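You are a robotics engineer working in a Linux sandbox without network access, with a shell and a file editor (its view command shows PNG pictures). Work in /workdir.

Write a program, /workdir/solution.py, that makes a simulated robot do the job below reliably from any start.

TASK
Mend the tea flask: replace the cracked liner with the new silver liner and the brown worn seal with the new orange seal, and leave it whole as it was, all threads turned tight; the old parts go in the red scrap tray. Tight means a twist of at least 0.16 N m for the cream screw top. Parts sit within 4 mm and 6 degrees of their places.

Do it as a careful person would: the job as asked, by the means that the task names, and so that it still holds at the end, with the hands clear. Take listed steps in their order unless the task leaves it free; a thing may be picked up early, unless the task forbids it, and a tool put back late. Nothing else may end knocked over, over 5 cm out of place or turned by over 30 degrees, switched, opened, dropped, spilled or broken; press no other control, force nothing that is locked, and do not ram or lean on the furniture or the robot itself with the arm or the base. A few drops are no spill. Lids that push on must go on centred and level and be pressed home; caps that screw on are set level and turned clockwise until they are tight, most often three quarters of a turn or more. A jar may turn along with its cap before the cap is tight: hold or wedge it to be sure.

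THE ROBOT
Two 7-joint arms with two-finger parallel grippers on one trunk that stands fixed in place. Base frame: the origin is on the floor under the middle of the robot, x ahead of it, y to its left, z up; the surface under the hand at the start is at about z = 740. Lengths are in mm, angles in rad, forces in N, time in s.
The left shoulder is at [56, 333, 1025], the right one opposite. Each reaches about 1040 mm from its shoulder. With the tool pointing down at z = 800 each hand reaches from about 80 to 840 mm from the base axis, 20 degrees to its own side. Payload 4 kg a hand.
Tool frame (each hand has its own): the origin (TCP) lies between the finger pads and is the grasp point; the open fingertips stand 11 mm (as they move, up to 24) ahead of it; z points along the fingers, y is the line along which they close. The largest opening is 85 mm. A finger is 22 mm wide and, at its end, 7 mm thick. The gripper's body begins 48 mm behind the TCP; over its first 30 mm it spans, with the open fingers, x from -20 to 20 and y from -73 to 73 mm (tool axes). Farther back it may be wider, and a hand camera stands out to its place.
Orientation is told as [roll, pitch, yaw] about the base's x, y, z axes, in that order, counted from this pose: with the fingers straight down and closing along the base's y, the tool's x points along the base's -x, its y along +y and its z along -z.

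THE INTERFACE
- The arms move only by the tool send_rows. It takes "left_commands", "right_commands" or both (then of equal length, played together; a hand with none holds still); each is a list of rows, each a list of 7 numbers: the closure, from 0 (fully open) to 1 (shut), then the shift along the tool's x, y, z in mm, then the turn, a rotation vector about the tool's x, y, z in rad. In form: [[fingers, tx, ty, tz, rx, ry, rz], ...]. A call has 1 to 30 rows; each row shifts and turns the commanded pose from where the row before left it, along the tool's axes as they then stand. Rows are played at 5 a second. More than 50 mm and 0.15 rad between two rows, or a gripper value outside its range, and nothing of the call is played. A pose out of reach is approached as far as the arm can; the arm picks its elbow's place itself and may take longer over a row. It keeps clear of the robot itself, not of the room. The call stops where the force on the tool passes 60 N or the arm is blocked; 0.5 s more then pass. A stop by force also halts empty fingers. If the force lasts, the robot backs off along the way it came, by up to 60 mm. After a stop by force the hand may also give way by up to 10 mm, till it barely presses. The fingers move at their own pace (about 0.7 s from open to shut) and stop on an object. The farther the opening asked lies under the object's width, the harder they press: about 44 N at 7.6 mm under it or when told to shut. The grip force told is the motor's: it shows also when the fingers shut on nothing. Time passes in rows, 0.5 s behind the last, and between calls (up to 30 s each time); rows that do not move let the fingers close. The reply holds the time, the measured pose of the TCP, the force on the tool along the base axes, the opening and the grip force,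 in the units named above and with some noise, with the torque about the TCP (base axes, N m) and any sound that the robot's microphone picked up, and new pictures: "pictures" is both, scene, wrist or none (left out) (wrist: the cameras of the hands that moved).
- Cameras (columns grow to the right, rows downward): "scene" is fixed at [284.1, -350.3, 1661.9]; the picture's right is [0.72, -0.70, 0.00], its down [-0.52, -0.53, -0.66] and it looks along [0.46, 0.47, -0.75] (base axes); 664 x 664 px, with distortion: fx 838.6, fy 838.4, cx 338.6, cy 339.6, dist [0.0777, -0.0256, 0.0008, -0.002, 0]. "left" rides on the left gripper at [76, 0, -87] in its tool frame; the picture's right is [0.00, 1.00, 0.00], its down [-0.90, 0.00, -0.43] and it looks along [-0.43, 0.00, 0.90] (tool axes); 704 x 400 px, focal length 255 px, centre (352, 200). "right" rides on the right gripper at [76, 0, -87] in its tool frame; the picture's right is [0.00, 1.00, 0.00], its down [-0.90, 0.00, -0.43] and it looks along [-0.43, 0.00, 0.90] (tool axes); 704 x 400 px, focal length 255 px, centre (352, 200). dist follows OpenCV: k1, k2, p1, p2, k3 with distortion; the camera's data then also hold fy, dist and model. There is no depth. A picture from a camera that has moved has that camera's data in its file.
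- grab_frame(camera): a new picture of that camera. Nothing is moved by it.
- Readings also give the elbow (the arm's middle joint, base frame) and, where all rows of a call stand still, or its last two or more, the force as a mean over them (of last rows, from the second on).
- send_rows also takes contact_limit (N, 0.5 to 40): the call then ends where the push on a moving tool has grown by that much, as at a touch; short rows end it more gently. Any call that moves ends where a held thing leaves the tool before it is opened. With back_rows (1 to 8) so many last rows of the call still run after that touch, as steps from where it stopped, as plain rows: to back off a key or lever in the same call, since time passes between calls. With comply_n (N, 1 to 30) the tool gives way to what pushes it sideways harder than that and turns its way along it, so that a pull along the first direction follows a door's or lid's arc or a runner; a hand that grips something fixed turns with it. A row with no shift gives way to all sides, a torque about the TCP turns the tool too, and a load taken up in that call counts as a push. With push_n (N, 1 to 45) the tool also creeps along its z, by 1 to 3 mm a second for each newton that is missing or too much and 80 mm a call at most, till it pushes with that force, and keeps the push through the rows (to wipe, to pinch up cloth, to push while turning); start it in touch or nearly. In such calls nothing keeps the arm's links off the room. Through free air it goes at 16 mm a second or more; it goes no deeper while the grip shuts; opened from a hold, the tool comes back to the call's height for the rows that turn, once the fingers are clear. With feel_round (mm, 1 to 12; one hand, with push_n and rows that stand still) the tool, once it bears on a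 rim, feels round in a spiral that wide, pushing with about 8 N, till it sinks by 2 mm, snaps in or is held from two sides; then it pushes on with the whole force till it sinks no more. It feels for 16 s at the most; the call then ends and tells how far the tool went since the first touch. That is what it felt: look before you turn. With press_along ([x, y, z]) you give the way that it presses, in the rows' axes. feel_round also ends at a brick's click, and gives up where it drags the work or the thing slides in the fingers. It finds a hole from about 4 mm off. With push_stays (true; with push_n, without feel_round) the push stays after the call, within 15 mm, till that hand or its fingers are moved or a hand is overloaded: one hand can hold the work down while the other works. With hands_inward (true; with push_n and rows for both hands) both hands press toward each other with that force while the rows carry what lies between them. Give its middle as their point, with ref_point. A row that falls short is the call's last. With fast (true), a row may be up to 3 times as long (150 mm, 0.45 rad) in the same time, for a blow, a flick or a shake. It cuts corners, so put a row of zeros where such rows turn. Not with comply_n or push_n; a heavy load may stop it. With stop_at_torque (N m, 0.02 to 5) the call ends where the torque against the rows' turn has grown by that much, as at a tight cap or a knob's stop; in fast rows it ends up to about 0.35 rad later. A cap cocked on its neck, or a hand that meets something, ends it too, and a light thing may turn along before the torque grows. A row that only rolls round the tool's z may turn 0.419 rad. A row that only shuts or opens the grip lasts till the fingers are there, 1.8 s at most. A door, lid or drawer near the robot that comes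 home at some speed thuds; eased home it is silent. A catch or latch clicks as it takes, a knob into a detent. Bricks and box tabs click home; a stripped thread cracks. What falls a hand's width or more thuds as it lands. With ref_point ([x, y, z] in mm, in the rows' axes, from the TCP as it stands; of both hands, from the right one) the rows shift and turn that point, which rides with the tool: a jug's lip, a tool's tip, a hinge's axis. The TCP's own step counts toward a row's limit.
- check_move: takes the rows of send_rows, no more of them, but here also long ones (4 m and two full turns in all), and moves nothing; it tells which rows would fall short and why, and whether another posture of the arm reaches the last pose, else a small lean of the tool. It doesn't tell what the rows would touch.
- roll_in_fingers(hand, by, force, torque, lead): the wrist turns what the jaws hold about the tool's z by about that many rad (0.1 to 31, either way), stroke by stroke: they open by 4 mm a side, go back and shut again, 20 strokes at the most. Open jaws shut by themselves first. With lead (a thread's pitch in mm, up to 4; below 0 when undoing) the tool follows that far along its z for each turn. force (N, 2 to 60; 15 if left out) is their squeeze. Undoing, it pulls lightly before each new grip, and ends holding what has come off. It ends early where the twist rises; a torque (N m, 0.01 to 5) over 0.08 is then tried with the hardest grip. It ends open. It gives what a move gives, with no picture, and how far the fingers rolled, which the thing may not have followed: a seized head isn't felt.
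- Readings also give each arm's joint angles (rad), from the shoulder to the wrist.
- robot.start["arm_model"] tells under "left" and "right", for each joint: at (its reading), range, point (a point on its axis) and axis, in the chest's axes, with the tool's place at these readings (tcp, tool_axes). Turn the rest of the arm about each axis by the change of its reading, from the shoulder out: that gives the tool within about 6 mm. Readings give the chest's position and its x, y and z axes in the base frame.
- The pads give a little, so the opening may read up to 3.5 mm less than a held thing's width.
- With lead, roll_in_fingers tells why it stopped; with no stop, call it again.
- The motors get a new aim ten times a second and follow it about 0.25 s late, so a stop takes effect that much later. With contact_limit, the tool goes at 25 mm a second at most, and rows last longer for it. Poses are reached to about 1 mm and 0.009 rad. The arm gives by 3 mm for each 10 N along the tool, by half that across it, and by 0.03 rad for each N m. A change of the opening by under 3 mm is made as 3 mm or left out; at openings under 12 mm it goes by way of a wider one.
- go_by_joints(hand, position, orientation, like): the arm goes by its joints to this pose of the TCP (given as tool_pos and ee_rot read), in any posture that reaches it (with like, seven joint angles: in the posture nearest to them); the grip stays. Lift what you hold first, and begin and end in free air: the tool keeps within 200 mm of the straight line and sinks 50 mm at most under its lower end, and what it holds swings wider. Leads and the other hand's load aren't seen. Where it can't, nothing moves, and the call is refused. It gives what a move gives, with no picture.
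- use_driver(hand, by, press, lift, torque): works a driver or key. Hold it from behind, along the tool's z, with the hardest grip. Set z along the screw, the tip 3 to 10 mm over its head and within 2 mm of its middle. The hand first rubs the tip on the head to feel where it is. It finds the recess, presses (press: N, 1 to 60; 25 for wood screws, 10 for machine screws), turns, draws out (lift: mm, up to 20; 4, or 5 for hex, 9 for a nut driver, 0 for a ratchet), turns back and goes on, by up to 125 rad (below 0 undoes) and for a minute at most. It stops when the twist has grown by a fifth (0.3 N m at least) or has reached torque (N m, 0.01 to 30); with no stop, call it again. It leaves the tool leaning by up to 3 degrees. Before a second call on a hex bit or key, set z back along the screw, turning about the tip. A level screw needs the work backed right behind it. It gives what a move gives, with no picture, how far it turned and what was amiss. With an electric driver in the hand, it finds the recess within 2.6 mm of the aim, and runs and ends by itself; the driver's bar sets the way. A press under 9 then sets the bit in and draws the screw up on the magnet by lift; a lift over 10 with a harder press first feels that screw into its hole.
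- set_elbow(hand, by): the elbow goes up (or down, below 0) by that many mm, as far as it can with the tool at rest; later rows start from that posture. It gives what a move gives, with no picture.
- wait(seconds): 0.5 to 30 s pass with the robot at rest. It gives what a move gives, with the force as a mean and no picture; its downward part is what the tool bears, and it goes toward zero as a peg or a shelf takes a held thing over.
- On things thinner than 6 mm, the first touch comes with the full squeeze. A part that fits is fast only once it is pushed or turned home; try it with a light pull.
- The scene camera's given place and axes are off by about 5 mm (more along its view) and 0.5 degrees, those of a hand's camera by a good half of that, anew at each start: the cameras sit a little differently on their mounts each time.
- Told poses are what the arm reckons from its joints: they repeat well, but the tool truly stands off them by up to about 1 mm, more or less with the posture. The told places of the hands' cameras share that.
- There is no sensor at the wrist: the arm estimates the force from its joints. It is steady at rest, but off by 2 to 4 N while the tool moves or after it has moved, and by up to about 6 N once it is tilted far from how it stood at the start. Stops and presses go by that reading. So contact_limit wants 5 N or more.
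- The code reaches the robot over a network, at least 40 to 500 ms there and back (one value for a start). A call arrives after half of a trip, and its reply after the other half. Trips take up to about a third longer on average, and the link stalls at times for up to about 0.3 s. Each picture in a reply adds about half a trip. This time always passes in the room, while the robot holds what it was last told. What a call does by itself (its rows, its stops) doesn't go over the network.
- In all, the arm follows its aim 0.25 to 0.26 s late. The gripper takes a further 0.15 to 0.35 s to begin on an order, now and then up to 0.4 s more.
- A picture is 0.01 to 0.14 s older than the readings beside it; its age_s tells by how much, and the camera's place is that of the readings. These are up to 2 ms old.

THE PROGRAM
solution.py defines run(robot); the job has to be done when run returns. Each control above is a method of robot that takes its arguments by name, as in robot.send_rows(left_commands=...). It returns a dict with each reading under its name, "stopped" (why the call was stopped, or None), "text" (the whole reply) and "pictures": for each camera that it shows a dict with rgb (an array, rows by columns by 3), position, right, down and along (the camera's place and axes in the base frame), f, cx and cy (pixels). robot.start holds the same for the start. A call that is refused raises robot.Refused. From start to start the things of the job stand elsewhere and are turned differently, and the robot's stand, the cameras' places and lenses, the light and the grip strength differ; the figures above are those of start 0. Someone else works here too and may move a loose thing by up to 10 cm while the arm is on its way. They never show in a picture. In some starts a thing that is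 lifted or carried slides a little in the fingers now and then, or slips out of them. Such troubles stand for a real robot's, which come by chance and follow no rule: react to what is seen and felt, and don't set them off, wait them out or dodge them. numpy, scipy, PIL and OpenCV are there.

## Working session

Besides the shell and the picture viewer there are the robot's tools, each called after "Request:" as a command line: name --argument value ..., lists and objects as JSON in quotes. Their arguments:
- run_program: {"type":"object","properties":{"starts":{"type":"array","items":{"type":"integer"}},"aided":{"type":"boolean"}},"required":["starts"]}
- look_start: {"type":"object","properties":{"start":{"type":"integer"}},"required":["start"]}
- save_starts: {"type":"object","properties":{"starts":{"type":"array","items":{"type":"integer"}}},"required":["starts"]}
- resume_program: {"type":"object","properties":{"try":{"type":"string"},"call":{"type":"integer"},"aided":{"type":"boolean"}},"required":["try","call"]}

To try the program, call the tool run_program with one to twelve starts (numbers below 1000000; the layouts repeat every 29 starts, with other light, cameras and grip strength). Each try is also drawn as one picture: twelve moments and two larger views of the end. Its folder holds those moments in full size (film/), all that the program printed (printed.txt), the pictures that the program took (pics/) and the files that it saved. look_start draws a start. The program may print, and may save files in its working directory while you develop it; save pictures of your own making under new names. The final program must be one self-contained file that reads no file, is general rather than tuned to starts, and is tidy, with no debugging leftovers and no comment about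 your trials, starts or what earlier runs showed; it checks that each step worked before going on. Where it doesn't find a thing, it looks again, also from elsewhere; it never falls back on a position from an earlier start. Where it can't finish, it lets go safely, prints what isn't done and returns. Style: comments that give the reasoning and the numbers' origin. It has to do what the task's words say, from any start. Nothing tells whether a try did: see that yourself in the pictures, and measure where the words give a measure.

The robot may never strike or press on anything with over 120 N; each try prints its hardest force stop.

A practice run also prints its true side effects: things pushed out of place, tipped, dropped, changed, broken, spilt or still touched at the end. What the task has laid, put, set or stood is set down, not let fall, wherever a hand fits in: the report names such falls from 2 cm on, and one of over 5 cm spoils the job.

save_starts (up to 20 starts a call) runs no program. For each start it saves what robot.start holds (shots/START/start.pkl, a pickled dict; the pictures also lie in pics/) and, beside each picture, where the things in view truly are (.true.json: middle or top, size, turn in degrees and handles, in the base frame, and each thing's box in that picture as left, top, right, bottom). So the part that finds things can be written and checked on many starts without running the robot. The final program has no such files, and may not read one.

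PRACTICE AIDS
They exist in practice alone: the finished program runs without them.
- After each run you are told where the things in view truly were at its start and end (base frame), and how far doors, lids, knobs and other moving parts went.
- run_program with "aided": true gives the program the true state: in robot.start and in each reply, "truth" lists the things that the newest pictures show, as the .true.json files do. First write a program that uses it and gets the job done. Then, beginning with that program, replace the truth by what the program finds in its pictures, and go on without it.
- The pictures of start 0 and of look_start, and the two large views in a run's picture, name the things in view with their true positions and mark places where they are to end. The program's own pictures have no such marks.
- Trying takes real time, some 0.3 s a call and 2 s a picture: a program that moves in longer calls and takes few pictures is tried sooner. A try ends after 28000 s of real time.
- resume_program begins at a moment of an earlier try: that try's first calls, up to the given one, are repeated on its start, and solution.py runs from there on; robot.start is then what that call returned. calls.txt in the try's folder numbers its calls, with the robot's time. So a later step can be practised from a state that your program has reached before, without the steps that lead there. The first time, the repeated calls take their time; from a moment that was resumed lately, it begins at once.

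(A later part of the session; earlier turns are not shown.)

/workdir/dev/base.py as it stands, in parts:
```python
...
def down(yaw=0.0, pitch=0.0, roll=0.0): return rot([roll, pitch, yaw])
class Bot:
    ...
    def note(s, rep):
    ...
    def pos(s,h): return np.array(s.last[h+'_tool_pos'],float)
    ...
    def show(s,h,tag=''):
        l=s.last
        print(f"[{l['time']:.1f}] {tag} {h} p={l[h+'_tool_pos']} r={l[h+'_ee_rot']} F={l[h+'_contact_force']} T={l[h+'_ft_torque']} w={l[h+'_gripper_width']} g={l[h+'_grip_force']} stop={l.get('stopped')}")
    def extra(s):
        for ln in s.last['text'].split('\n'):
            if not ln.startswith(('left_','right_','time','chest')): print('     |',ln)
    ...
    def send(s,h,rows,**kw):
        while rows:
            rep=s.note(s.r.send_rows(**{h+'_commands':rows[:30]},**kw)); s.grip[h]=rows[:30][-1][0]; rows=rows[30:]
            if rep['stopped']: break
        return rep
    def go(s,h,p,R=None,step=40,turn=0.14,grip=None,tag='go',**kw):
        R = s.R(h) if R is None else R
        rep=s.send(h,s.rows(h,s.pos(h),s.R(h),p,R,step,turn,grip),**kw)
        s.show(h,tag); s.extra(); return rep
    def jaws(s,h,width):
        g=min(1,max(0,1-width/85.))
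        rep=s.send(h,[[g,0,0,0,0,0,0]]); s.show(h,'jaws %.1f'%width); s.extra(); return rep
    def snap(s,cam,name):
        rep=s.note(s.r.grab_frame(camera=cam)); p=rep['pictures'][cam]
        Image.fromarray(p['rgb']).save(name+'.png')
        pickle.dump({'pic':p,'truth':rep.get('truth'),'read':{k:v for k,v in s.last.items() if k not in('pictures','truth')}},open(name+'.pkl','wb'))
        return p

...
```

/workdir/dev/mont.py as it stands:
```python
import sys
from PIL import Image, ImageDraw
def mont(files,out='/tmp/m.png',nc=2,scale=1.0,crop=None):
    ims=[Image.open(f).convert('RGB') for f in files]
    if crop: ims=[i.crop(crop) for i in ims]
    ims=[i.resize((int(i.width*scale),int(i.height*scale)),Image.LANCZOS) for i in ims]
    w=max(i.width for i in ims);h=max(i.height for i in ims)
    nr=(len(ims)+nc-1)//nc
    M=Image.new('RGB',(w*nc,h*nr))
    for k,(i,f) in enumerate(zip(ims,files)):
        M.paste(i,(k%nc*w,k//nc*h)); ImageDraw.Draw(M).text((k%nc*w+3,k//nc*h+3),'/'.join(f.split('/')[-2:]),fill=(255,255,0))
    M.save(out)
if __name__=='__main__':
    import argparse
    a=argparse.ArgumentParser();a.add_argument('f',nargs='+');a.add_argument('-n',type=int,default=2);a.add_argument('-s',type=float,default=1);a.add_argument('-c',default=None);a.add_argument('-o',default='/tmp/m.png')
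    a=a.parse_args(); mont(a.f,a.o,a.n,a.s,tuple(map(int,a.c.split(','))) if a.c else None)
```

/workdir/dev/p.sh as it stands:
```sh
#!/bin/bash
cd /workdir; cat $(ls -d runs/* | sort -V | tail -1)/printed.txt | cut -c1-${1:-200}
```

```bash
cd /workdir; dev/p.sh 170 | sed 's/ r=\[[^]]*\]//; s/T=\[[^]]*\]//' | head -70
```

```text
[200.3] go left p=[420.5, 80.3, 900.6] F=[0.6, -1.8, 0.0]  w=70.9 g=0.0 stop=None
[202.4] jaws 0.0 left p=[420.2, 80.3, 900.5] F=[0.4, -1.8, 0.2]  w=42.0 g=42.8 stop=None
[204.7] go left p=[420.1, 80.0, 1035.2] F=[0.2, -1.6, -1.8]  w=42.0 g=43.0 stop=None
       T cracked liner [420.0, 80.0, 961.0] [76.0, 76.0, 160.0] yaw -90.0 tilt 0 [881.0, 1041.0]
[206.8] go left p=[640.6, 131.0, 1020.5] F=[1.0, -1.8, -2.0]  w=42.0 g=43.1 stop=None
[208.3] go left p=[640.2, 130.9, 920.8] F=[0.3, -0.5, -1.7]  w=42.0 g=43.4 stop=None
[210.1] go left p=[640.0, 130.8, 903.8] F=[-0.1, -1.6, 1.8]  w=42.0 g=43.6 stop=stopped in row 6 (left hand): the force on the
     | stopped in row 6 (left hand): the force on the tool changed by as much as was asked; the commanded pose now lies on the row's line, as far along as the tool got
[211.5] jaws 70.0 left p=[640.0, 130.8, 903.8] F=[0.1, -1.8, 1.7]  w=69.9 g=0.0 stop=None
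       T cracked liner [640.0, 131.0, 829.0] [76.0, 76.0, 160.0] yaw -90.0 tilt 0 [749.0, 909.0]
[212.9] go left p=[640.5, 129.9, 1000.5] F=[-0.7, -1.6, 1.0]  w=69.9 g=0.0 stop=None
[215.8] go left p=[637.0, 442.1, 1000.2] F=[0.6, -1.4, 0.3]  w=69.9 g=0.1 stop=None
[218.0] go left p=[636.7, 441.6, 903.6] F=[1.4, -2.1, -0.2]  w=69.9 g=0.1 stop=None
[220.3] jaws 0.0 left p=[636.6, 441.5, 904.1] F=[1.1, -2.4, 0.2]  w=42.0 g=42.8 stop=None
       T new silver liner [636.0, 442.0, 829.0] [76.0, 76.0, 160.0] yaw 170.0 tilt 0 [749.0, 909.0]
[222.1] go left p=[637.1, 442.0, 1040.6] F=[-0.7, -1.0, -1.1]  w=42.0 g=42.9 stop=None
[225.5] go left p=[420.1, 79.7, 1039.7] F=[1.7, -0.2, -1.1]  w=42.0 g=43.0 stop=None
       T new silver liner [420.0, 80.0, 965.0] [76.0, 76.0, 160.0] yaw 119.0 tilt 0 [885.0, 1045.0]
[232.9] go left p=[419.7, 81.0, 900.9] F=[-1.5, -1.0, 1.9]  w=42.0 g=43.0 stop=stopped in row 30 (left hand): the force on t
     | stopped in row 30 (left hand): the force on the tool changed by as much as was asked; the commanded pose now lies on the row's line, as far along as the tool got
       T new silver liner [420.0, 81.0, 826.0] [76.0, 76.0, 160.0] yaw 119.0 tilt 0 [746.0, 906.0]
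[234.3] jaws 70.0 left p=[420.6, 80.0, 900.6] F=[-1.0, -1.3, 0.0]  w=69.9 g=0.0 stop=None
       T new silver liner [419.0, 81.0, 826.0] [76.0, 76.0, 160.0] yaw 119.0 tilt 0 [746.0, 906.0]
[235.5] go left p=[420.0, 80.5, 980.4] F=[-0.4, 0.0, 1.4]  w=69.9 g=0.0 stop=None
[239.2] go left p=[409.5, 540.7, 980.6] F=[0.3, -0.2, -0.1]  w=69.9 g=0.1 stop=None
[241.4] go left p=[410.1, 540.1, 777.5] F=[-0.3, -1.8, 2.3]  w=69.9 g=0.0 stop=None
[243.3] jaws 0.0 left p=[409.6, 540.5, 777.9] F=[-0.5, -1.5, 2.2]  w=54.9 g=43.6 stop=None
       T black collar [410.0, 539.0, 754.0] [90.0, 90.0, 28.0] yaw -50.0 tilt 0 [740.0, 768.0]
[245.4] go left p=[409.3, 540.1, 980.0] F=[-0.7, -1.5, -1.1]  w=54.9 g=43.5 stop=None
[248.6] go left p=[419.3, 80.3, 980.3] F=[-0.1, -1.6, 0.1]  w=54.9 g=42.9 stop=None
[249.7] go left p=[419.1, 80.5, 950.6] F=[-0.7, -0.4, 0.6]  w=54.9 g=43.3 stop=None
[251.8] go left p=[419.6, 80.8, 929.5] F=[-0.3, -1.5, 1.9]  w=54.9 g=43.4 stop=stopped in row 7 (left hand): the force on the
     | stopped in row 7 (left hand): the force on the tool changed by as much as was asked; the commanded pose now lies on the row's line, as far along as the tool got
       T black collar [419.0, 79.0, 906.0] [90.0, 90.0, 28.0] yaw -90.0 tilt 2 [890.0, 921.0]
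       T new silver liner [419.0, 81.0, 826.0] [76.0, 76.0, 160.0] yaw 119.0 tilt 0 [746.0, 906.0]
[253.2] jaws 75.0 left p=[419.7, 80.8, 929.7] F=[-0.2, -1.6, 2.1]  w=75.7 g=0.0 stop=None
       T black collar [419.0, 81.0, 899.0] [90.0, 90.0, 28.0] yaw -90.0 tilt 23 [868.0, 929.0]
[254.5] go left p=[419.9, 80.4, 980.0] F=[-0.3, -2.1, 0.6]  w=75.7 g=0.1 stop=None
[258.5] go left p=[693.3, 530.5, 901.0] F=[0.5, -0.4, 0.0]  w=75.7 g=0.1 stop=None
[260.1] jaws 24.0 left p=[693.2, 530.2, 901.3] F=[0.2, -0.4, 0.0]  w=24.1 g=0.0 stop=None
[261.9] go left p=[693.0, 530.4, 801.3] F=[-1.9, -1.4, 0.3]  w=24.1 g=0.1 stop=None
[263.6] go left p=[693.5, 530.3, 781.2] F=[-1.6, -1.4, 0.3]  w=24.1 g=0.0 stop=None
[264.8] jaws 0.0 left p=[693.6, 530.4, 781.5] F=[-1.2, -2.1, 0.7]  w=13.3 g=44.4 stop=None
       T new orange seal [703.0, 546.0, 756.0] [51.0, 51.0, 14.0] yaw -133.0 tilt 1 [749.0, 764.0]
[266.1] go left p=[692.8, 530.9, 861.7] F=[0.0, -2.0, -0.8]  w=13.3 g=43.5 stop=None
       T new orange seal [703.0, 546.0, 837.0] [51.0, 51.0, 14.0] yaw -133.0 tilt 1 [829.0, 844.0]
[268.5] go left p=[549.6, 399.7, 970.8] F=[-0.7, 0.3, -0.3]  w=13.3 g=44.5 stop=None
[271.2] go left p=[401.8, 81.0, 969.9] F=[1.6, 0.2, -1.3]  w=13.3 g=44.2 stop=None
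       T new orange seal [420.0, 79.0, 947.0] [51.0, 51.0, 14.0] yaw 163.0 tilt 4 [938.0, 956.0]
[272.2] go left p=[402.1, 81.6, 947.2] F=[-1.1, 0.4, 6.2]  w=13.3 g=43.6 stop=None
[273.8] go left p=[402.9, 81.6, 946.3] F=[0.1, -0.3, -0.6]  w=13.3 g=43.5 stop=stopped in row 3 (left hand): the force on
     | stopped in row 3 (left hand): the force on the tool changed by as much as was asked; the commanded pose now lies on the row's line, as far along as the tool got
       T new orange seal [421.0, 80.0, 924.0] [51.0, 51.0, 14.0] yaw 163.0 tilt 5 [914.0, 933.0]
[274.8] jaws 22.0 left p=[402.1, 81.0, 946.5] F=[1.5, -0.2, 0.2]  w=22.0 g=0.1 stop=None
       T new orange seal [424.0, 80.0, 908.0] [51.0, 51.0, 14.0] yaw 157.0 tilt 18 [893.0, 923.0]
[275.8] go left p=[401.8, 82.0, 980.8] F=[-0.5, -2.8, -0.2]  w=22.0 g=0.1 stop=None
       T new orange seal [424.0, 80.0, 908.0] [51.0, 51.0, 14.0] yaw 157.0 tilt 18 [893.0, 923.0]
       T new silver liner [419.0, 81.0, 826.0] [76.0, 76.0, 160.0] yaw 119.0 tilt 0 [746.0, 906.0]
       T black collar [420.0, 81.0, 879.0] [90.0, 90.0, 28.0] yaw -89.0 tilt 0 [865.0, 893.0]
       T teal tea flask [420.0, 56.0, 802.0] [142.0, 94.0, 125.0] yaw -90.0 tilt 0 [740.0, 865.0]
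[278.4] jaws 85.0 left p=[401.5, 81.8, 980.3] F=[-0.3, -2.4, -0.1]  w=84.8 g=0.1 stop=None
[280.5] go left p=[400.3, 301.8, 981.0] F=[-1.5, -2.7, -0.7]  w=84.8 g=0.1 stop=None
       T cream screw top [400.0, 301.0, 782.0] [101.0, 101.0, 85.0] yaw 20.0 tilt 0 [740.0, 825.0]
       T black stopper [400.0, 301.0, 822.0] [38.0, 38.0, 34.0] yaw 20.0 tilt 0 [805.0, 839.0]
       T teal flask cup [370.0, 419.0, 763.0] [58.0, 58.0, 46.0] yaw -44.0 tilt 0 [740.0, 786.0]
```

```bash
cd /workdir; grep -n -E " (249\.[0-9]|235\.[0-9]|248\.[0-9]) s" runs/020_start0/calls.txt; R=runs/020_start0; python3 dev/mont.py $R/c0.png $R/c1.png $R/c2.png $R/c4.png $R/c6.png $R/c7.png $R/c8.png $R/c9.png $R/c11.png $R/c13.png -n 2 -s 1
```

```text
140:140 235.5 s send_rows
141:141 235.7 s grab_frame
146:146 248.6 s send_rows
147:147 249.7 s send_rows
```

View /tmp/m.png

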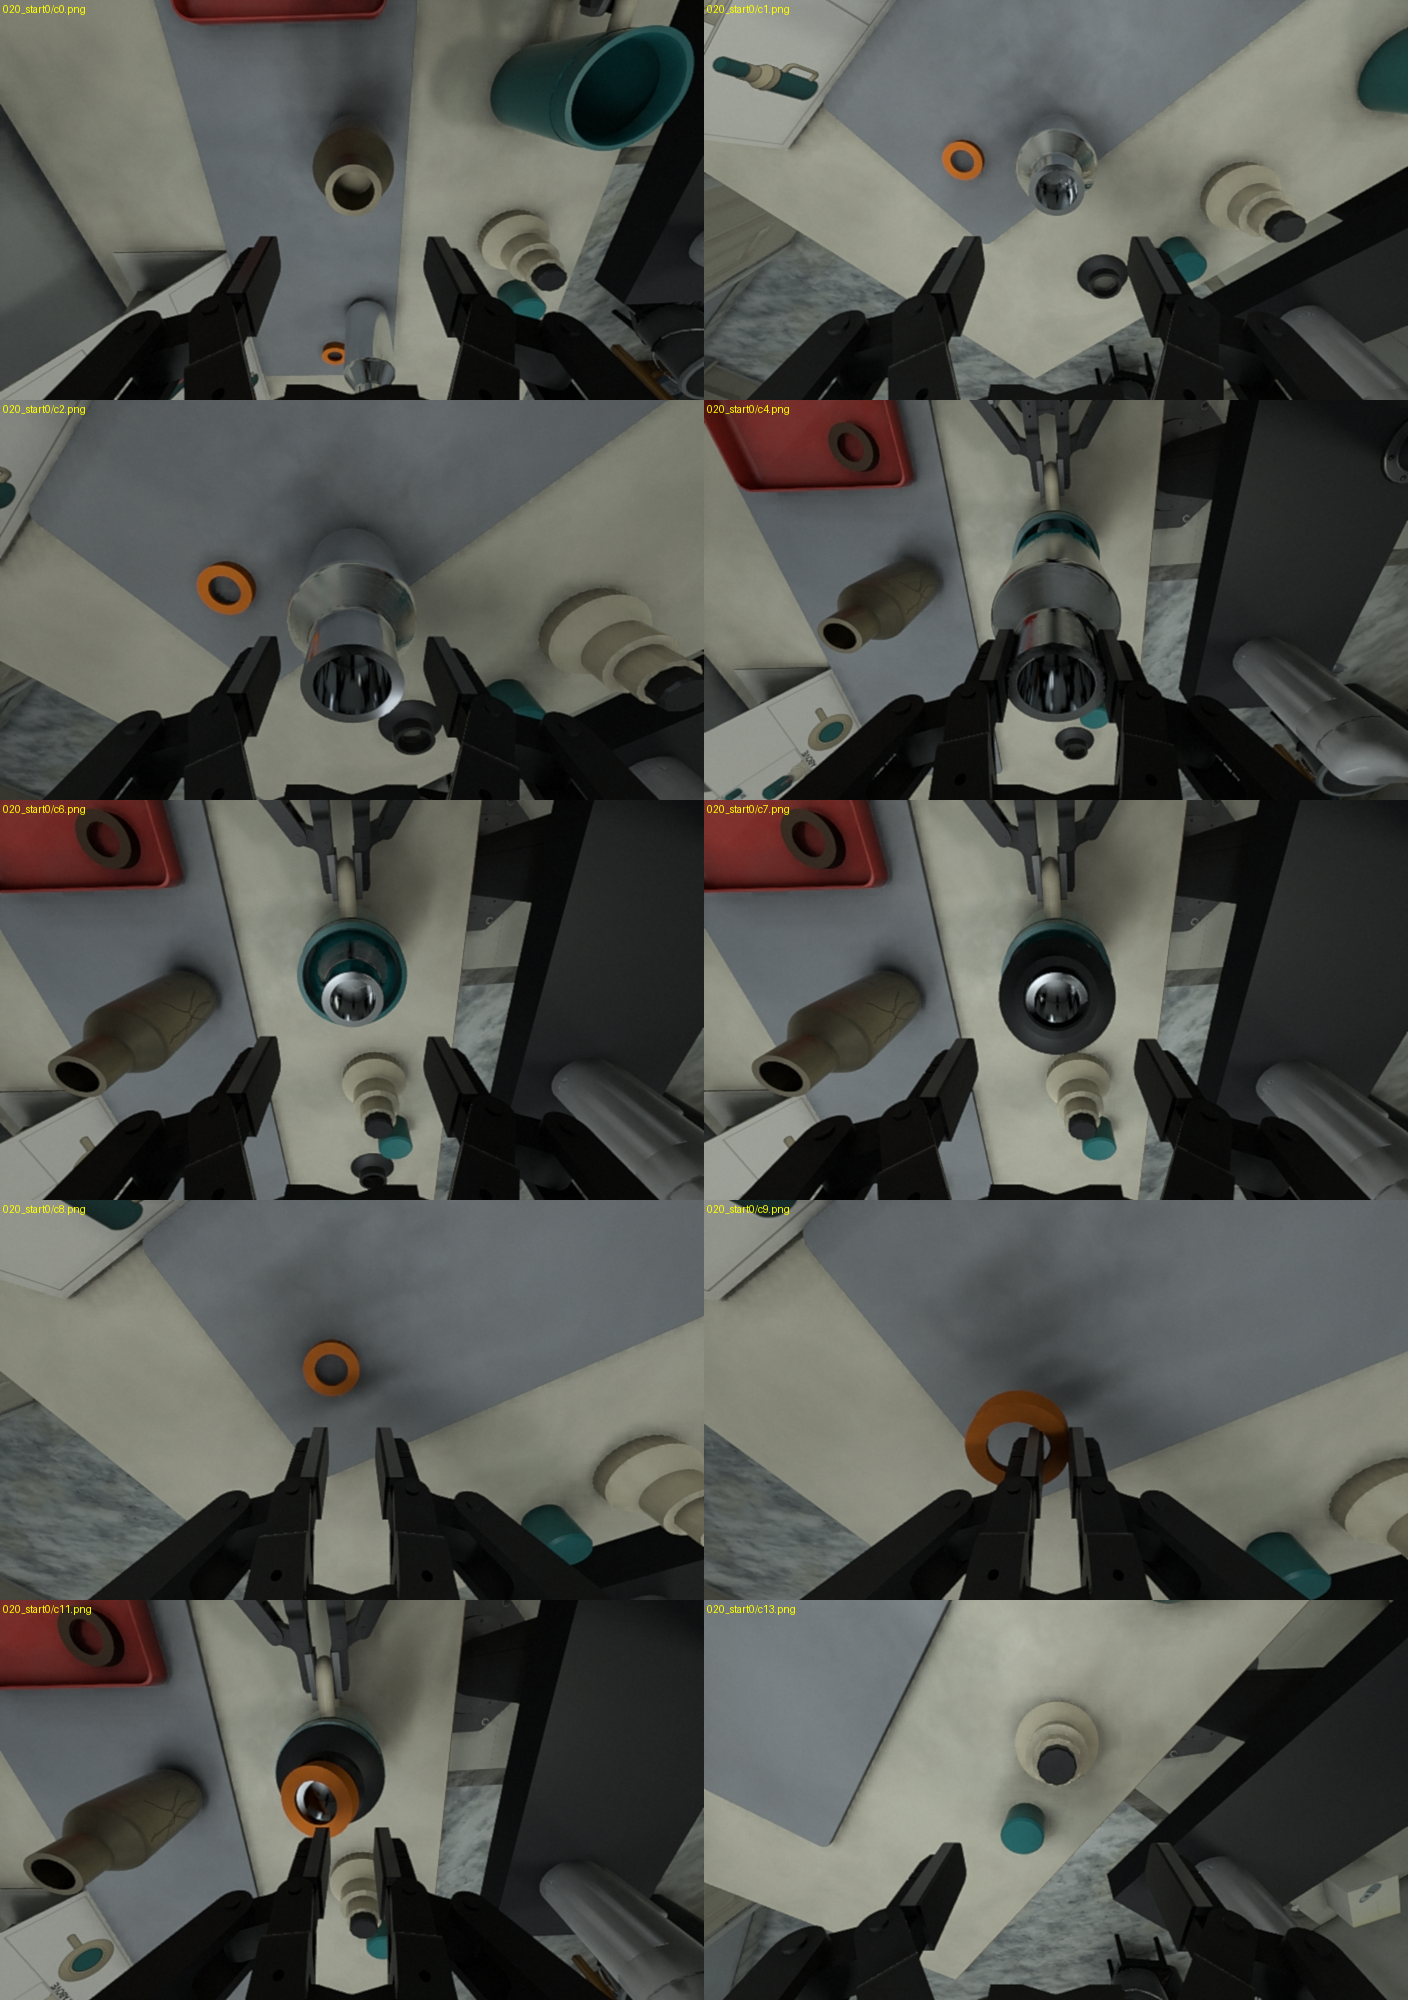

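```bash
cd /workdir; cat > dev/p.sh <<'EOF'
#!/bin/bash
cd /workdir; cat $(ls -d runs/* | sort -V | tail -1)/printed.txt | sed 's/ r=\[[^]]*\]//; s/; the commanded pose now.*//; s/stop=stopped in.*/STOP/; s/stop=None//' | grep -v 'the force on the tool changed' | cut -c1-${1:-200}
EOF
cat > solution.py <<'EOF'
import sys, os
sys.path.insert(0,'/workdir/dev')
from base import *
from kin import *
def run(robot):
    b=Bot(robot)
    W=np.array([420.0,80.3]); Y=1.5
    R=down(Y)
    b.go('left',[W[0]-0.5,W[1]-0.5,932],R)
    b.raw('left',[[0]*6]*3,push_n=8,feel_round=4); b.tr('collar','silver')
    b.go('left',[*b.pos('left')[:2],895],step=4,contact_limit=6); b.tr('collar','silver')
    b.jaws('left',75); b.tr('collar')
    b.go('left',[*W,980],R)
    b.snap('left','c7')
    S=np.array([703,546.])
    R2=down(2.6); u=R2[:,1][:2]
    b.go('left',[*(S+u*18.3),900],R2); b.jaws('left',24)
    b.go('left',[*(S+u*18.3),800])
    b.go('left',[*(S+u*18.3),763+17],step=5,contact_limit=6)
    b.jaws('left',0); b.tr('orange')
    b.go('left',[*(S+u*18.3),860]); b.tr('orange')
    b.go('left',[550,400,970]); u=R[:,1][:2]
    W2=W+[0,1]
    b.go('left',[*(W2+u*18.3),970],R); b.tr('orange','silver')
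    b.go('left',[*(W2+u*18.3),945],R)
    b.snap('left','c10')
    b.go('left',[*(W2+u*18.3),915],step=3,contact_limit=6); b.tr('orange')
    b.jaws('left',22); b.tr('orange')
    b.go('left',[*(W+u*18.3),980]); b.tr('orange','silver','collar','tea flask')
    b.snap('left','c11')
    b.snap('right','c12')
    b.jaws('left',85)
    b.go('left',[400,301,980],down(2.2)); b.tr('cream','stopper','cup')
    b.go('left',[400,301,810]); b.jaws('left',0); b.tr('cream')
    b.go('left',[400,301,1000]); 
    b.go('left',[*W,1000],down(1.0)); b.tr('cream')
    b.snap('left','c13')
    b.go('left',[*W,945]); 
    b.go('left',[*W,915],step=3,contact_limit=6); b.tr('cream','orange')
    b.snap('left','c14'); b.snap('right','c15')
    print(b.last['left_joint angles'])
EOF
```

```text
(no output)
```

Request:
resume_program --try "020_start0" --call 147 --aided true

```text
start 0: the program ran to its end; ended at 304 s after 32 calls; force stops 0; side effects: fl shoulder is still touched; fl jacket is still touched; picture: runs/021_start0/film.png
truly, at the start (base frame, mm): teal tea flask middle [668.0, 236.0, 811.0], turned -89.0 degrees; new silver liner middle [636.0, 442.0, 829.0], turned 170.0 degrees; new orange seal middle [703.0, 546.0, 756.0], turned -133.0 degrees; teal flask cup middle [668.0, 260.0, 947.0], turned -89.0 degrees; cream screw top middle [668.0, 260.0, 903.0], turned -89.0 degrees; scrap top [699.0, -73.0, 753.0], turned -92.0 degrees
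truly, at the end (base frame, mm): teal tea flask middle [420.0, 56.0, 802.0], turned -90.0 degrees; new orange seal middle [601.0, 430.0, 756.0], turned -173.0 degrees; teal flask cup middle [370.0, 419.0, 763.0], turned -44.0 degrees; cream screw top middle [420.0, 80.0, 902.0], turned -49.0 degrees; black stopper middle [420.0, 80.0, 942.0], turned -49.0 degrees; cracked liner middle [640.0, 131.0, 829.0], turned -90.0 degrees; brown worn seal middle [658.0, -47.0, 760.0], turned -87.0 degrees; scrap top [699.0, -74.0, 753.0], turned -92.0 degrees; red scrap tray middle [699.0, -74.0, 764.0], turned -92.0 degrees; grey painted board middle [712.0, 231.0, 744.0], turned -92.0 degrees
one
       T new orange seal [601.0, 430.0, 756.0] [51.0, 51.0, 14.0] yaw -173.0 tilt 0 [749.0, 763.0]
       T new silver liner [419.0, 80.0, 826.0] [76.0, 76.0, 160.0] yaw 118.0 tilt 0 [746.0, 906.0]
       T black collar [420.0, 81.0, 879.0] [90.0, 90.0, 28.0] yaw -90.0 tilt 0 [865.0, 893.0]
       T teal tea flask [420.0, 56.0, 802.0] [142.0, 94.0, 125.0] yaw -90.0 tilt 0 [740.0, 865.0]
[289.2] jaws 85.0 left p=[401.9, 82.0, 980.0] r=[-0.002, 0.0, 1.503] F=[0.7, 1.2, -0.7] T=[-0.41, 0.1, 0.11] w=84.8 g=0.1 stop=None
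[291.2] go left p=[400.5, 301.8, 980.0] r=[0.005, 0.0, 2.199] F=[-1.5, -0.8, 1.1] T=[-0.05, -0.45, 0.07] w=84.8 g=0.1 stop=None
       T cream screw top [400.0, 301.0, 782.0] [101.0, 101.0, 85.0] yaw 20.0 tilt 0 [740.0, 825.0]
       T black stopper [400.0, 301.0, 822.0] [38.0, 38.0, 34.0] yaw 20.0 tilt 0 [805.0, 839.0]
       T teal flask cup [370.0, 419.0, 763.0] [58.0, 58.0, 46.0] yaw -44.0 tilt 0 [740.0, 786.0]
[293.1] go left p=[400.6, 301.8, 809.9] r=[0.005, -0.002, 2.197] F=[-0.3, -1.1, 2.4] T=[0.06, 0.04, -0.01] w=84.8 g=0.1 stop=None
[295.0] jaws 0.0 left p=[400.6, 301.8, 810.3] r=[0.005, -0.002, 2.197] F=[0.0, -1.4, 2.3] T=[0.12, 0.07, -0.01] w=65.7 g=43.5 stop=None
       T cream screw top [401.0, 301.0, 783.0] [101.0, 101.0, 85.0] yaw 20.0 tilt 0 [740.0, 825.0]
[296.9] go left p=[400.8, 301.5, 1000.6] r=[0.004, -0.002, 2.197] F=[0.4, -1.4, -0.1] T=[-0.04, -0.04, 0.09] w=65.7 g=44.0 stop=None
[299.6] go left p=[420.5, 80.8, 1000.0] r=[0.002, -0.002, 1.0] F=[-0.9, -1.2, -0.4] T=[0.02, -0.2, -0.03] w=65.7 g=43.4 stop=None
       T cream screw top [420.0, 80.0, 972.0] [101.0, 101.0, 85.0] yaw -49.0 tilt 0 [929.0, 1015.0]
[301.2] go left p=[420.3, 81.3, 945.2] r=[0.002, -0.002, 1.002] F=[1.3, -1.1, 0.9] T=[-0.16, 0.18, 0.06] w=65.7 g=43.1 stop=None
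[303.3] go left p=[420.6, 81.5, 930.4] r=[0.003, -0.002, 1.0] F=[1.8, -1.7, 1.8] T=[-0.2, 0.12, 0.16] w=65.7 g=43.6 stop=stopped in row 7 (left hand): the force on the tool changed by as much as was asked; the commanded pose now lies on the row's line, as far along as the tool got
     | stopped in row 7 (left hand): the force on the tool changed by as much as was asked; the commanded pose now lies on the row's line, as far along as the tool got
       T cream screw top [420.0, 80.0, 902.0] [101.0, 101.0, 85.0] yaw -49.0 tilt 0 [860.0, 945.0]
       T new orange seal [601.0, 430.0, 756.0] [51.0, 51.0, 14.0] yaw -173.0 tilt 0 [749.0, 763.0]
[0.398, 0.447, -0.29, 1.702, 0.147, 1.019, 1.401]
```

```bash
cd /workdir; dev/p.sh 250 | head -70; tail -3 runs/021_start0/calls.txt
```

```text
[250.7] go left p=[419.7, 80.2, 931.4] F=[-0.3, -0.5, 0.1] T=[-0.13, -0.23, 0.39] w=54.9 g=43.3 
[261.1] raw left p=[416.8, 83.2, 902.8] F=[-0.3, -0.2, 0.3] T=[-0.23, -0.18, 0.24] w=54.9 g=44.0 STOP
     | the left tool went since the first touch: [-3.5, 2.9, -27.0]
     | stopped in row 3 (left hand): it sank and bears again, or is held from two sides; the commanded pose is now the measured one
       T black collar [416.0, 81.0, 879.0] [90.0, 90.0, 28.0] yaw -90.0 tilt 0 [865.0, 893.0]
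       T new silver liner [418.0, 81.0, 826.0] [76.0, 76.0, 160.0] yaw 118.0 tilt 1 [746.0, 907.0]
[262.2] go left p=[417.1, 83.0, 902.8] F=[0.9, -1.2, 0.2] T=[-0.14, -0.03, 0.23] w=54.9 g=43.6 STOP
       T black collar [417.0, 81.0, 879.0] [90.0, 90.0, 28.0] yaw -90.0 tilt 0 [865.0, 893.0]
       T new silver liner [419.0, 81.0, 826.0] [76.0, 76.0, 160.0] yaw 118.0 tilt 1 [746.0, 907.0]
[263.5] jaws 75.0 left p=[417.1, 83.0, 902.8] F=[0.6, -1.0, -0.2] T=[-0.14, -0.05, 0.24] w=75.7 g=0.0 
       T black collar [418.0, 80.0, 879.0] [90.0, 90.0, 28.0] yaw -90.0 tilt 0 [865.0, 893.0]
[264.7] go left p=[419.5, 80.0, 980.1] F=[0.8, -2.5, 1.6] T=[0.0, -0.06, 0.04] w=75.7 g=0.2 
[268.7] go left p=[693.4, 530.3, 900.9] F=[-0.4, -0.7, -0.2] T=[-0.09, -0.18, 0.04] w=75.7 g=0.1 
[270.6] jaws 24.0 left p=[693.5, 530.1, 900.0] F=[0.4, -1.0, 0.1] T=[-0.01, -0.04, 0.04] w=24.1 g=0.0 
[272.0] go left p=[693.6, 530.3, 800.1] F=[0.0, 0.4, 0.8] T=[-0.22, -0.05, -0.05] w=24.1 g=0.1 
[273.7] go left p=[693.5, 529.9, 780.0] F=[0.1, -1.8, 2.0] T=[0.12, -0.15, 0.04] w=24.1 g=0.1 
[274.9] jaws 0.0 left p=[693.6, 530.0, 780.0] F=[0.1, -1.7, 2.1] T=[0.1, -0.16, 0.03] w=13.3 g=44.1 
       T new orange seal [703.0, 545.0, 756.0] [51.0, 51.0, 14.0] yaw -133.0 tilt 1 [749.0, 764.0]
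[276.1] go left p=[693.7, 531.0, 861.0] F=[1.9, -2.7, -0.5] T=[0.2, 0.12, 0.03] w=13.3 g=43.9 
       T new orange seal [703.0, 546.0, 838.0] [51.0, 51.0, 14.0] yaw -133.0 tilt 1 [830.0, 845.0]
[277.8] go left p=[573.9, 422.2, 951.7] F=[-0.1, 1.3, -0.2] T=[-0.31, -0.18, 0.26] w=0.0 g=35.6 STOP
     | heard: thud
     | stopped in row 6 (left hand): the held thing left the tool; the commanded pose is now the measured one
[280.6] go left p=[401.3, 82.1, 969.5] F=[-1.5, -1.1, -0.9] T=[-0.05, -0.27, 0.12] w=0.0 g=35.7 
       T new orange seal [601.0, 430.0, 756.0] [51.0, 51.0, 14.0] yaw -173.0 tilt 0 [749.0, 763.0]
       T new silver liner [419.0, 80.0, 826.0] [76.0, 76.0, 160.0] yaw 118.0 tilt 0 [746.0, 906.0]
[281.7] go left p=[401.2, 82.5, 944.3] F=[-1.1, -1.8, 0.5] T=[0.1, -0.29, 0.13] w=0.0 g=35.3 
[284.1] go left p=[401.5, 82.1, 930.4] F=[1.3, -0.2, 1.7] T=[-0.11, 0.08, 0.06] w=0.0 g=35.9 STOP
       T new orange seal [601.0, 430.0, 756.0] [51.0, 51.0, 14.0] yaw -173.0 tilt 0 [749.0, 763.0]
[285.3] jaws 22.0 left p=[401.5, 82.1, 930.3] F=[-0.2, -0.9, 2.1] T=[-0.01, -0.17, 0.07] w=22.0 g=0.0 
       T new orange seal [601.0, 430.0, 756.0] [51.0, 51.0, 14.0] yaw -173.0 tilt 0 [749.0, 763.0]
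[286.6] go left p=[401.9, 82.0, 980.3] F=[0.7, 1.2, -0.8] T=[-0.41, 0.09, 0.12] w=22.0 g=0.0 
       T new orange seal [601.0, 430.0, 756.0] [51.0, 51.0, 14.0] yaw -173.0 tilt 0 [749.0, 763.0]
       T new silver liner [419.0, 80.0, 826.0] [76.0, 76.0, 160.0] yaw 118.0 tilt 0 [746.0, 906.0]
       T black collar [420.0, 81.0, 879.0] [90.0, 90.0, 28.0] yaw -90.0 tilt 0 [865.0, 893.0]
       T teal tea flask [420.0, 56.0, 802.0] [142.0, 94.0, 125.0] yaw -90.0 tilt 0 [740.0, 865.0]
[289.2] jaws 85.0 left p=[401.9, 82.0, 980.0] F=[0.7, 1.2, -0.7] T=[-0.41, 0.1, 0.11] w=84.8 g=0.1 
[291.2] go left p=[400.5, 301.8, 980.0] F=[-1.5, -0.8, 1.1] T=[-0.05, -0.45, 0.07] w=84.8 g=0.1 
       T cream screw top [400.0, 301.0, 782.0] [101.0, 101.0, 85.0] yaw 20.0 tilt 0 [740.0, 825.0]
       T black stopper [400.0, 301.0, 822.0] [38.0, 38.0, 34.0] yaw 20.0 tilt 0 [805.0, 839.0]
       T teal flask cup [370.0, 419.0, 763.0] [58.0, 58.0, 46.0] yaw -44.0 tilt 0 [740.0, 786.0]
[293.1] go left p=[400.6, 301.8, 809.9] F=[-0.3, -1.1, 2.4] T=[0.06, 0.04, -0.01] w=84.8 g=0.1 
[295.0] jaws 0.0 left p=[400.6, 301.8, 810.3] F=[0.0, -1.4, 2.3] T=[0.12, 0.07, -0.01] w=65.7 g=43.5 
       T cream screw top [401.0, 301.0, 783.0] [101.0, 101.0, 85.0] yaw 20.0 tilt 0 [740.0, 825.0]
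[296.9] go left p=[400.8, 301.5, 1000.6] F=[0.4, -1.4, -0.1] T=[-0.04, -0.04, 0.09] w=65.7 g=44.0 
[299.6] go left p=[420.5, 80.8, 1000.0] F=[-0.9, -1.2, -0.4] T=[0.02, -0.2, -0.03] w=65.7 g=43.4 
       T cream screw top [420.0, 80.0, 972.0] [101.0, 101.0, 85.0] yaw -49.0 tilt 0 [929.0, 1015.0]
[301.2] go left p=[420.3, 81.3, 945.2] F=[1.3, -1.1, 0.9] T=[-0.16, 0.18, 0.06] w=65.7 g=43.1 
[303.3] go left p=[420.6, 81.5, 930.4] F=[1.8, -1.7, 1.8] T=[-0.2, 0.12, 0.16] w=65.7 g=43.6 STOP
       T cream screw top [420.0, 80.0, 902.0] [101.0, 101.0, 85.0] yaw -49.0 tilt 0 [860.0, 945.0]
       T new orange seal [601.0, 430.0, 756.0] [51.0, 51.0, 14.0] yaw -173.0 tilt 0 [749.0, 763.0]
[0.398, 0.447, -0.29, 1.702, 0.147, 1.019, 1.401]
177 303.3 s send_rows
178 303.4 s grab_frame
179 303.8 s grab_frame
```

```bash
cd /workdir; cat > solution.py <<'EOF'
import sys, os
sys.path.insert(0,'/workdir/dev')
from base import *
from kin import *
def run(robot):
    b=Bot(robot)
    W=np.array([420.0,80.3]); Y=1.5
    R=down(Y)
    b.go('left',[W[0],W[1]+1.5,940],R)
    b.go('left',[W[0],W[1]+1.5,895],step=4,contact_limit=6); b.tr('collar','silver')
    b.jaws('left',75); b.tr('collar')
    b.go('left',[*W,980],R)
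    S=np.array([703,546.])
    R2=down(2.6); u=R2[:,1][:2]
    b.go('left',[*(S+u*18.3),900],R2); b.jaws('left',24)
    b.go('left',[*(S+u*18.3),800])
    b.go('left',[*(S+u*18.3),763+17],step=5,contact_limit=6)
    b.jaws('left',0); b.tr('orange')
    b.go('left',[550,400,970]); u=R[:,1][:2]
    W2=W+[0,1]
    b.go('left',[*(W2+u*18.3),970],R); b.tr('orange','silver')
    b.go('left',[*(W2+u*18.3),945],R)
    b.snap('left','c10')
    b.go('left',[*(W2+u*18.3),915],step=3,contact_limit=6); b.tr('orange')
    b.jaws('left',22); b.tr('orange')
    b.go('left',[*(W+u*18.3),980]); b.tr('orange','silver','collar','tea flask')
    b.snap('left','c11')
    b.snap('right','c12')
    b.jaws('left',85)
    b.go('left',[400,301,980],down(2.2)); b.tr('cream','stopper','cup')
    b.go('left',[400,301,810]); b.jaws('left',0); b.tr('cream')
    b.go('left',[400,301,1000]); 
    b.go('left',[*W,1000],down(2.4)); b.tr('cream')
    b.snap('left','c13')
    b.go('left',[*W,945]); 
    b.go('left',[*W,915],step=3,contact_limit=6); b.tr('cream','orange')
    b.snap('left','c14'); b.snap('right','c15')
    print(b.last['left_joint angles'])
    for i in range(4):
        b.note(robot.roll_in_fingers(hand='left',by=4.0,force=30,torque=0.3,lead=4)); b.show('left','roll'); b.extra(); b.tr('cream','tea flask')
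        print(b.last['left_joint angles'])
    b.snap('right','c16')
EOF
```

```text
(no output)
```

Request:
resume_program --try "020_start0" --call 147 --aided true

```text
start 0: the program ran to its end; ended at 369 s after 34 calls; force stops 0; side effects: fl jacket is still touched; picture: runs/022_start0/film.png
truly, at the start (base frame, mm): teal tea flask middle [668.0, 236.0, 811.0], turned -89.0 degrees; new silver liner middle [636.0, 442.0, 829.0], turned 170.0 degrees; new orange seal middle [703.0, 546.0, 756.0], turned -133.0 degrees; teal flask cup middle [668.0, 260.0, 947.0], turned -89.0 degrees; cream screw top middle [668.0, 260.0, 903.0], turned -89.0 degrees; scrap top [699.0, -73.0, 753.0], turned -92.0 degrees
truly, at the end (base frame, mm): teal tea flask middle [422.0, 56.0, 803.0], turned -92.0 degrees; cream screw top middle [423.0, 80.0, 895.0], turned 30.0 degrees; black stopper middle [423.0, 80.0, 934.0], turned 30.0 degrees; cracked liner middle [640.0, 131.0, 829.0], turned -90.0 degrees; brown worn seal middle [658.0, -47.0, 760.0], turned -87.0 degrees; scrap top [699.0, -74.0, 753.0], turned -92.0 degrees; red scrap tray middle [699.0, -74.0, 764.0], turned -92.0 degrees; grey painted board middle [712.0, 231.0, 744.0], turned -92.0 degrees
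ft p=[420.2, 80.8, 930.9] r=[-0.001, 0.002, 2.402] F=[-2.5, 0.7, 1.5] T=[-0.24, -0.4, 0.15] w=65.7 g=43.5 stop=stopped in row 7 (left hand): the force on the tool changed by as much as was asked; the commanded pose now lies on the row's line, as far along as the tool got
     | stopped in row 7 (left hand): the force on the tool changed by as much as was asked; the commanded pose now lies on the row's line, as far along as the tool got
       T cream screw top [421.0, 80.0, 903.0] [101.0, 101.0, 85.0] yaw 31.0 tilt 0 [860.0, 946.0]
       T new orange seal [420.0, 80.0, 903.0] [51.0, 51.0, 14.0] yaw 160.0 tilt 0 [896.0, 910.0]
[0.574, 0.422, -0.042, 1.714, 0.023, 1.004, 0.115]
[312.7] roll left p=[420.5, 79.9, 928.6] r=[0.0, 0.003, 1.569] F=[-0.6, -0.4, 1.2] T=[-0.14, -0.17, -0.02] w=80.3 g=0.0 stop=None
     | fingers rolled: 3.997
     | strokes: 3
       T cream screw top [420.0, 80.0, 900.0] [101.0, 101.0, 85.0] yaw 163.0 tilt 0 [857.0, 942.0]
       T teal tea flask [420.0, 56.0, 802.0] [142.0, 94.0, 125.0] yaw -90.0 tilt 0 [740.0, 865.0]
[0.241, 0.485, -0.527, 1.702, 0.276, 1.026, 0.712]
[333.6] roll left p=[420.0, 80.6, 926.7] r=[-0.002, 0.007, 0.731] F=[0.6, -1.4, 1.5] T=[-0.14, -0.02, 0.12] w=80.3 g=0.0 stop=None
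     | fingers rolled: 3.997
     | strokes: 3
       T cream screw top [420.0, 80.0, 897.0] [101.0, 101.0, 85.0] yaw -66.0 tilt 0 [855.0, 940.0]
       T teal tea flask [420.0, 56.0, 802.0] [142.0, 94.0, 125.0] yaw -90.0 tilt 0 [740.0, 865.0]
[0.115, 0.538, -0.726, 1.7, 0.393, 1.056, 1.443]
[354.8] roll left p=[421.0, 80.7, 925.0] r=[0.0, 0.004, -0.105] F=[0.1, -1.2, -0.3] T=[-0.08, -0.09, 0.0] w=80.9 g=0.0 stop=None
     | fingers rolled: 3.997
     | strokes: 3
       T cream screw top [420.0, 80.0, 895.0] [101.0, 101.0, 85.0] yaw 64.0 tilt 0 [852.0, 937.0]
       T teal tea flask [420.0, 56.0, 803.0] [142.0, 94.0, 125.0] yaw -90.0 tilt 0 [740.0, 865.0]
[0.009, 0.616, -0.929, 1.695, 0.538, 1.114, 2.149]
[368.5] roll left p=[421.7, 81.3, 925.6] r=[0.005, -0.002, -0.711] F=[-0.5, -1.4, 0.7] T=[0.03, -0.09, 0.17] w=80.9 g=0.0 stop=the twist at the wrist rose to the torque asked for
     | fingers rolled: 0.367
     | strokes: 2
     | stopped: the twist at the wrist rose to the torque asked for
       T cream screw top [423.0, 80.0, 895.0] [101.0, 101.0, 85.0] yaw 30.0 tilt 0 [852.0, 937.0]
       T teal tea flask [422.0, 56.0, 803.0] [142.0, 94.0, 125.0] yaw -92.0 tilt 0 [740.0, 865.0]
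[-0.058, 0.684, -1.084, 1.696, 0.658, 1.169, 2.648]
```

```bash
cd /workdir; dev/p.sh 250 | head -32; tail -8 runs/022_start0/calls.txt
```

```text
[250.7] go left p=[420.2, 82.1, 939.3] F=[0.2, -1.0, 0.6] T=[-0.11, -0.13, 0.35] w=54.9 g=43.3 
[252.2] go left p=[420.7, 82.0, 929.6] F=[-0.4, -1.1, 2.3] T=[-0.01, -0.17, 0.26] w=54.9 g=43.1 STOP
       T black collar [420.0, 80.0, 906.0] [90.0, 90.0, 28.0] yaw -90.0 tilt 0 [891.0, 920.0]
       T new silver liner [419.0, 81.0, 826.0] [76.0, 76.0, 160.0] yaw 119.0 tilt 0 [746.0, 906.0]
[253.5] jaws 75.0 left p=[420.7, 82.0, 929.8] F=[-0.4, -1.1, 2.5] T=[-0.03, -0.16, 0.26] w=75.7 g=0.1 
       T black collar [420.0, 81.0, 879.0] [90.0, 90.0, 28.0] yaw -89.0 tilt 0 [865.0, 893.0]
[254.7] go left p=[419.6, 79.6, 980.3] F=[-0.5, -0.4, 1.7] T=[-0.23, -0.18, 0.02] w=75.7 g=0.0 
[258.5] go left p=[693.4, 530.0, 901.1] F=[0.0, -0.7, -0.2] T=[-0.14, -0.08, 0.05] w=75.7 g=0.2 
[260.2] jaws 24.0 left p=[693.6, 530.1, 901.8] F=[-0.5, -0.5, -0.8] T=[-0.19, -0.15, 0.06] w=24.1 g=0.1 
[261.6] go left p=[693.1, 530.3, 800.6] F=[-0.8, -0.5, 0.7] T=[-0.14, -0.1, -0.04] w=24.1 g=0.2 
[263.3] go left p=[693.1, 530.5, 782.0] F=[-0.3, -0.6, 2.3] T=[-0.04, -0.04, -0.02] w=24.1 g=0.1 
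[264.5] jaws 0.0 left p=[693.3, 530.5, 782.4] F=[0.1, -0.8, 1.5] T=[0.0, -0.04, -0.04] w=13.7 g=44.1 
       T new orange seal [703.0, 546.0, 757.0] [51.0, 51.0, 14.0] yaw -135.0 tilt 2 [749.0, 765.0]
[266.8] go left p=[549.6, 399.6, 971.0] F=[-0.4, -1.0, 0.8] T=[0.02, -0.09, 0.04] w=13.3 g=44.1 
[269.4] go left p=[401.2, 82.5, 969.7] F=[-0.3, -0.8, 0.6] T=[-0.11, 0.0, 0.06] w=13.3 g=43.9 
       T new orange seal [419.0, 81.0, 945.0] [51.0, 51.0, 14.0] yaw 163.0 tilt 2 [937.0, 952.0]
       T new silver liner [419.0, 81.0, 826.0] [76.0, 76.0, 160.0] yaw 119.0 tilt 0 [746.0, 906.0]
[270.4] go left p=[401.4, 82.5, 945.0] F=[-0.5, -1.5, 0.2] T=[-0.12, -0.15, 0.16] w=13.3 g=44.0 
[272.9] go left p=[401.5, 82.7, 930.0] F=[1.0, -0.2, 1.6] T=[-0.28, 0.2, 0.09] w=13.3 g=43.6 STOP
       T new orange seal [420.0, 81.0, 905.0] [51.0, 51.0, 14.0] yaw 163.0 tilt 2 [897.0, 913.0]
[274.1] jaws 22.0 left p=[401.5, 82.7, 929.9] F=[1.3, -0.2, 1.0] T=[-0.26, 0.23, 0.05] w=22.0 g=0.1 
       T new orange seal [420.0, 81.0, 903.0] [51.0, 51.0, 14.0] yaw 160.0 tilt 0 [896.0, 910.0]
[275.4] go left p=[402.0, 82.0, 980.3] F=[-0.9, -0.7, -0.5] T=[-0.2, -0.25, 0.1] w=22.0 g=0.1 
       T new orange seal [420.0, 81.0, 903.0] [51.0, 51.0, 14.0] yaw 160.0 tilt 0 [896.0, 910.0]
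       T new silver liner [419.0, 81.0, 826.0] [76.0, 76.0, 160.0] yaw 119.0 tilt 0 [746.0, 906.0]
       T black collar [420.0, 81.0, 879.0] [90.0, 90.0, 28.0] yaw -89.0 tilt 0 [865.0, 893.0]
       T teal tea flask [420.0, 56.0, 802.0] [142.0, 94.0, 125.0] yaw -90.0 tilt 0 [740.0, 865.0]
[277.7] jaws 85.0 left p=[401.9, 81.9, 980.0] F=[-1.0, -0.7, -0.4] T=[-0.19, -0.26, 0.09] w=85.2 g=0.0 
[279.9] go left p=[398.7, 301.5, 980.2] F=[-0.3, -0.9, -0.2] T=[-0.08, -0.19, 0.14] w=85.2 g=0.1 
       T cream screw top [400.0, 301.0, 782.0] [101.0, 101.0, 85.0] yaw 20.0 tilt 0 [740.0, 825.0]
       T black stopper [400.0, 301.0, 822.0] [38.0, 38.0, 34.0] yaw 20.0 tilt 0 [805.0, 839.0]
       T teal flask cup [370.0, 419.0, 763.0] [58.0, 58.0, 46.0] yaw -44.0 tilt 0 [740.0, 786.0]
174 291.4 s send_rows
175 291.6 s grab_frame
176 291.9 s grab_frame
177 312.7 s roll_in_fingers
178 333.6 s roll_in_fingers
179 354.8 s roll_in_fingers
180 368.5 s roll_in_fingers
181 368.7 s grab_frame
```

```bash
cd /workdir; cat > solution.py <<'EOF'
import sys, os
sys.path.insert(0,'/workdir/dev')
from base import *
from kin import *
def run(robot):
    b=Bot(robot)
    print(b.truth.get('cream screw top'))
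    W=np.array([422.3,80.3])
    b.posture('left',[*W,1000],down(3.0))
    b.go('left',[*W,921]); b.snap('left','c0'); print(b.truth.get('cream screw top'))
    b.jaws('left',0)
    def rep(tag):
        r=b.last
        t=b.truth
        print(tag,'yaw %.3f'%r['left_ee_rot'][2],'Tz',r['left_ft_torque'][2],'F',r['left_contact_force'],'RF',r['right_contact_force'],'RT',r['right_ft_torque'][2],'top',t['cream screw top']['yaw'],t['cream screw top']['centre'],'body',t['teal tea flask']['yaw'],[l for l in r['text'].split('\n') if 'heard' in l])
    for sgn,n in((-1,12),(1,30)):
      for i in range(n):
        b.send('left',[[1,0,0,0,0,0,sgn*0.03]]+[[1,0,0,0,0,0,0]]*4); rep('%d %d'%(sgn,i))
EOF
```

```text
(no output)
```

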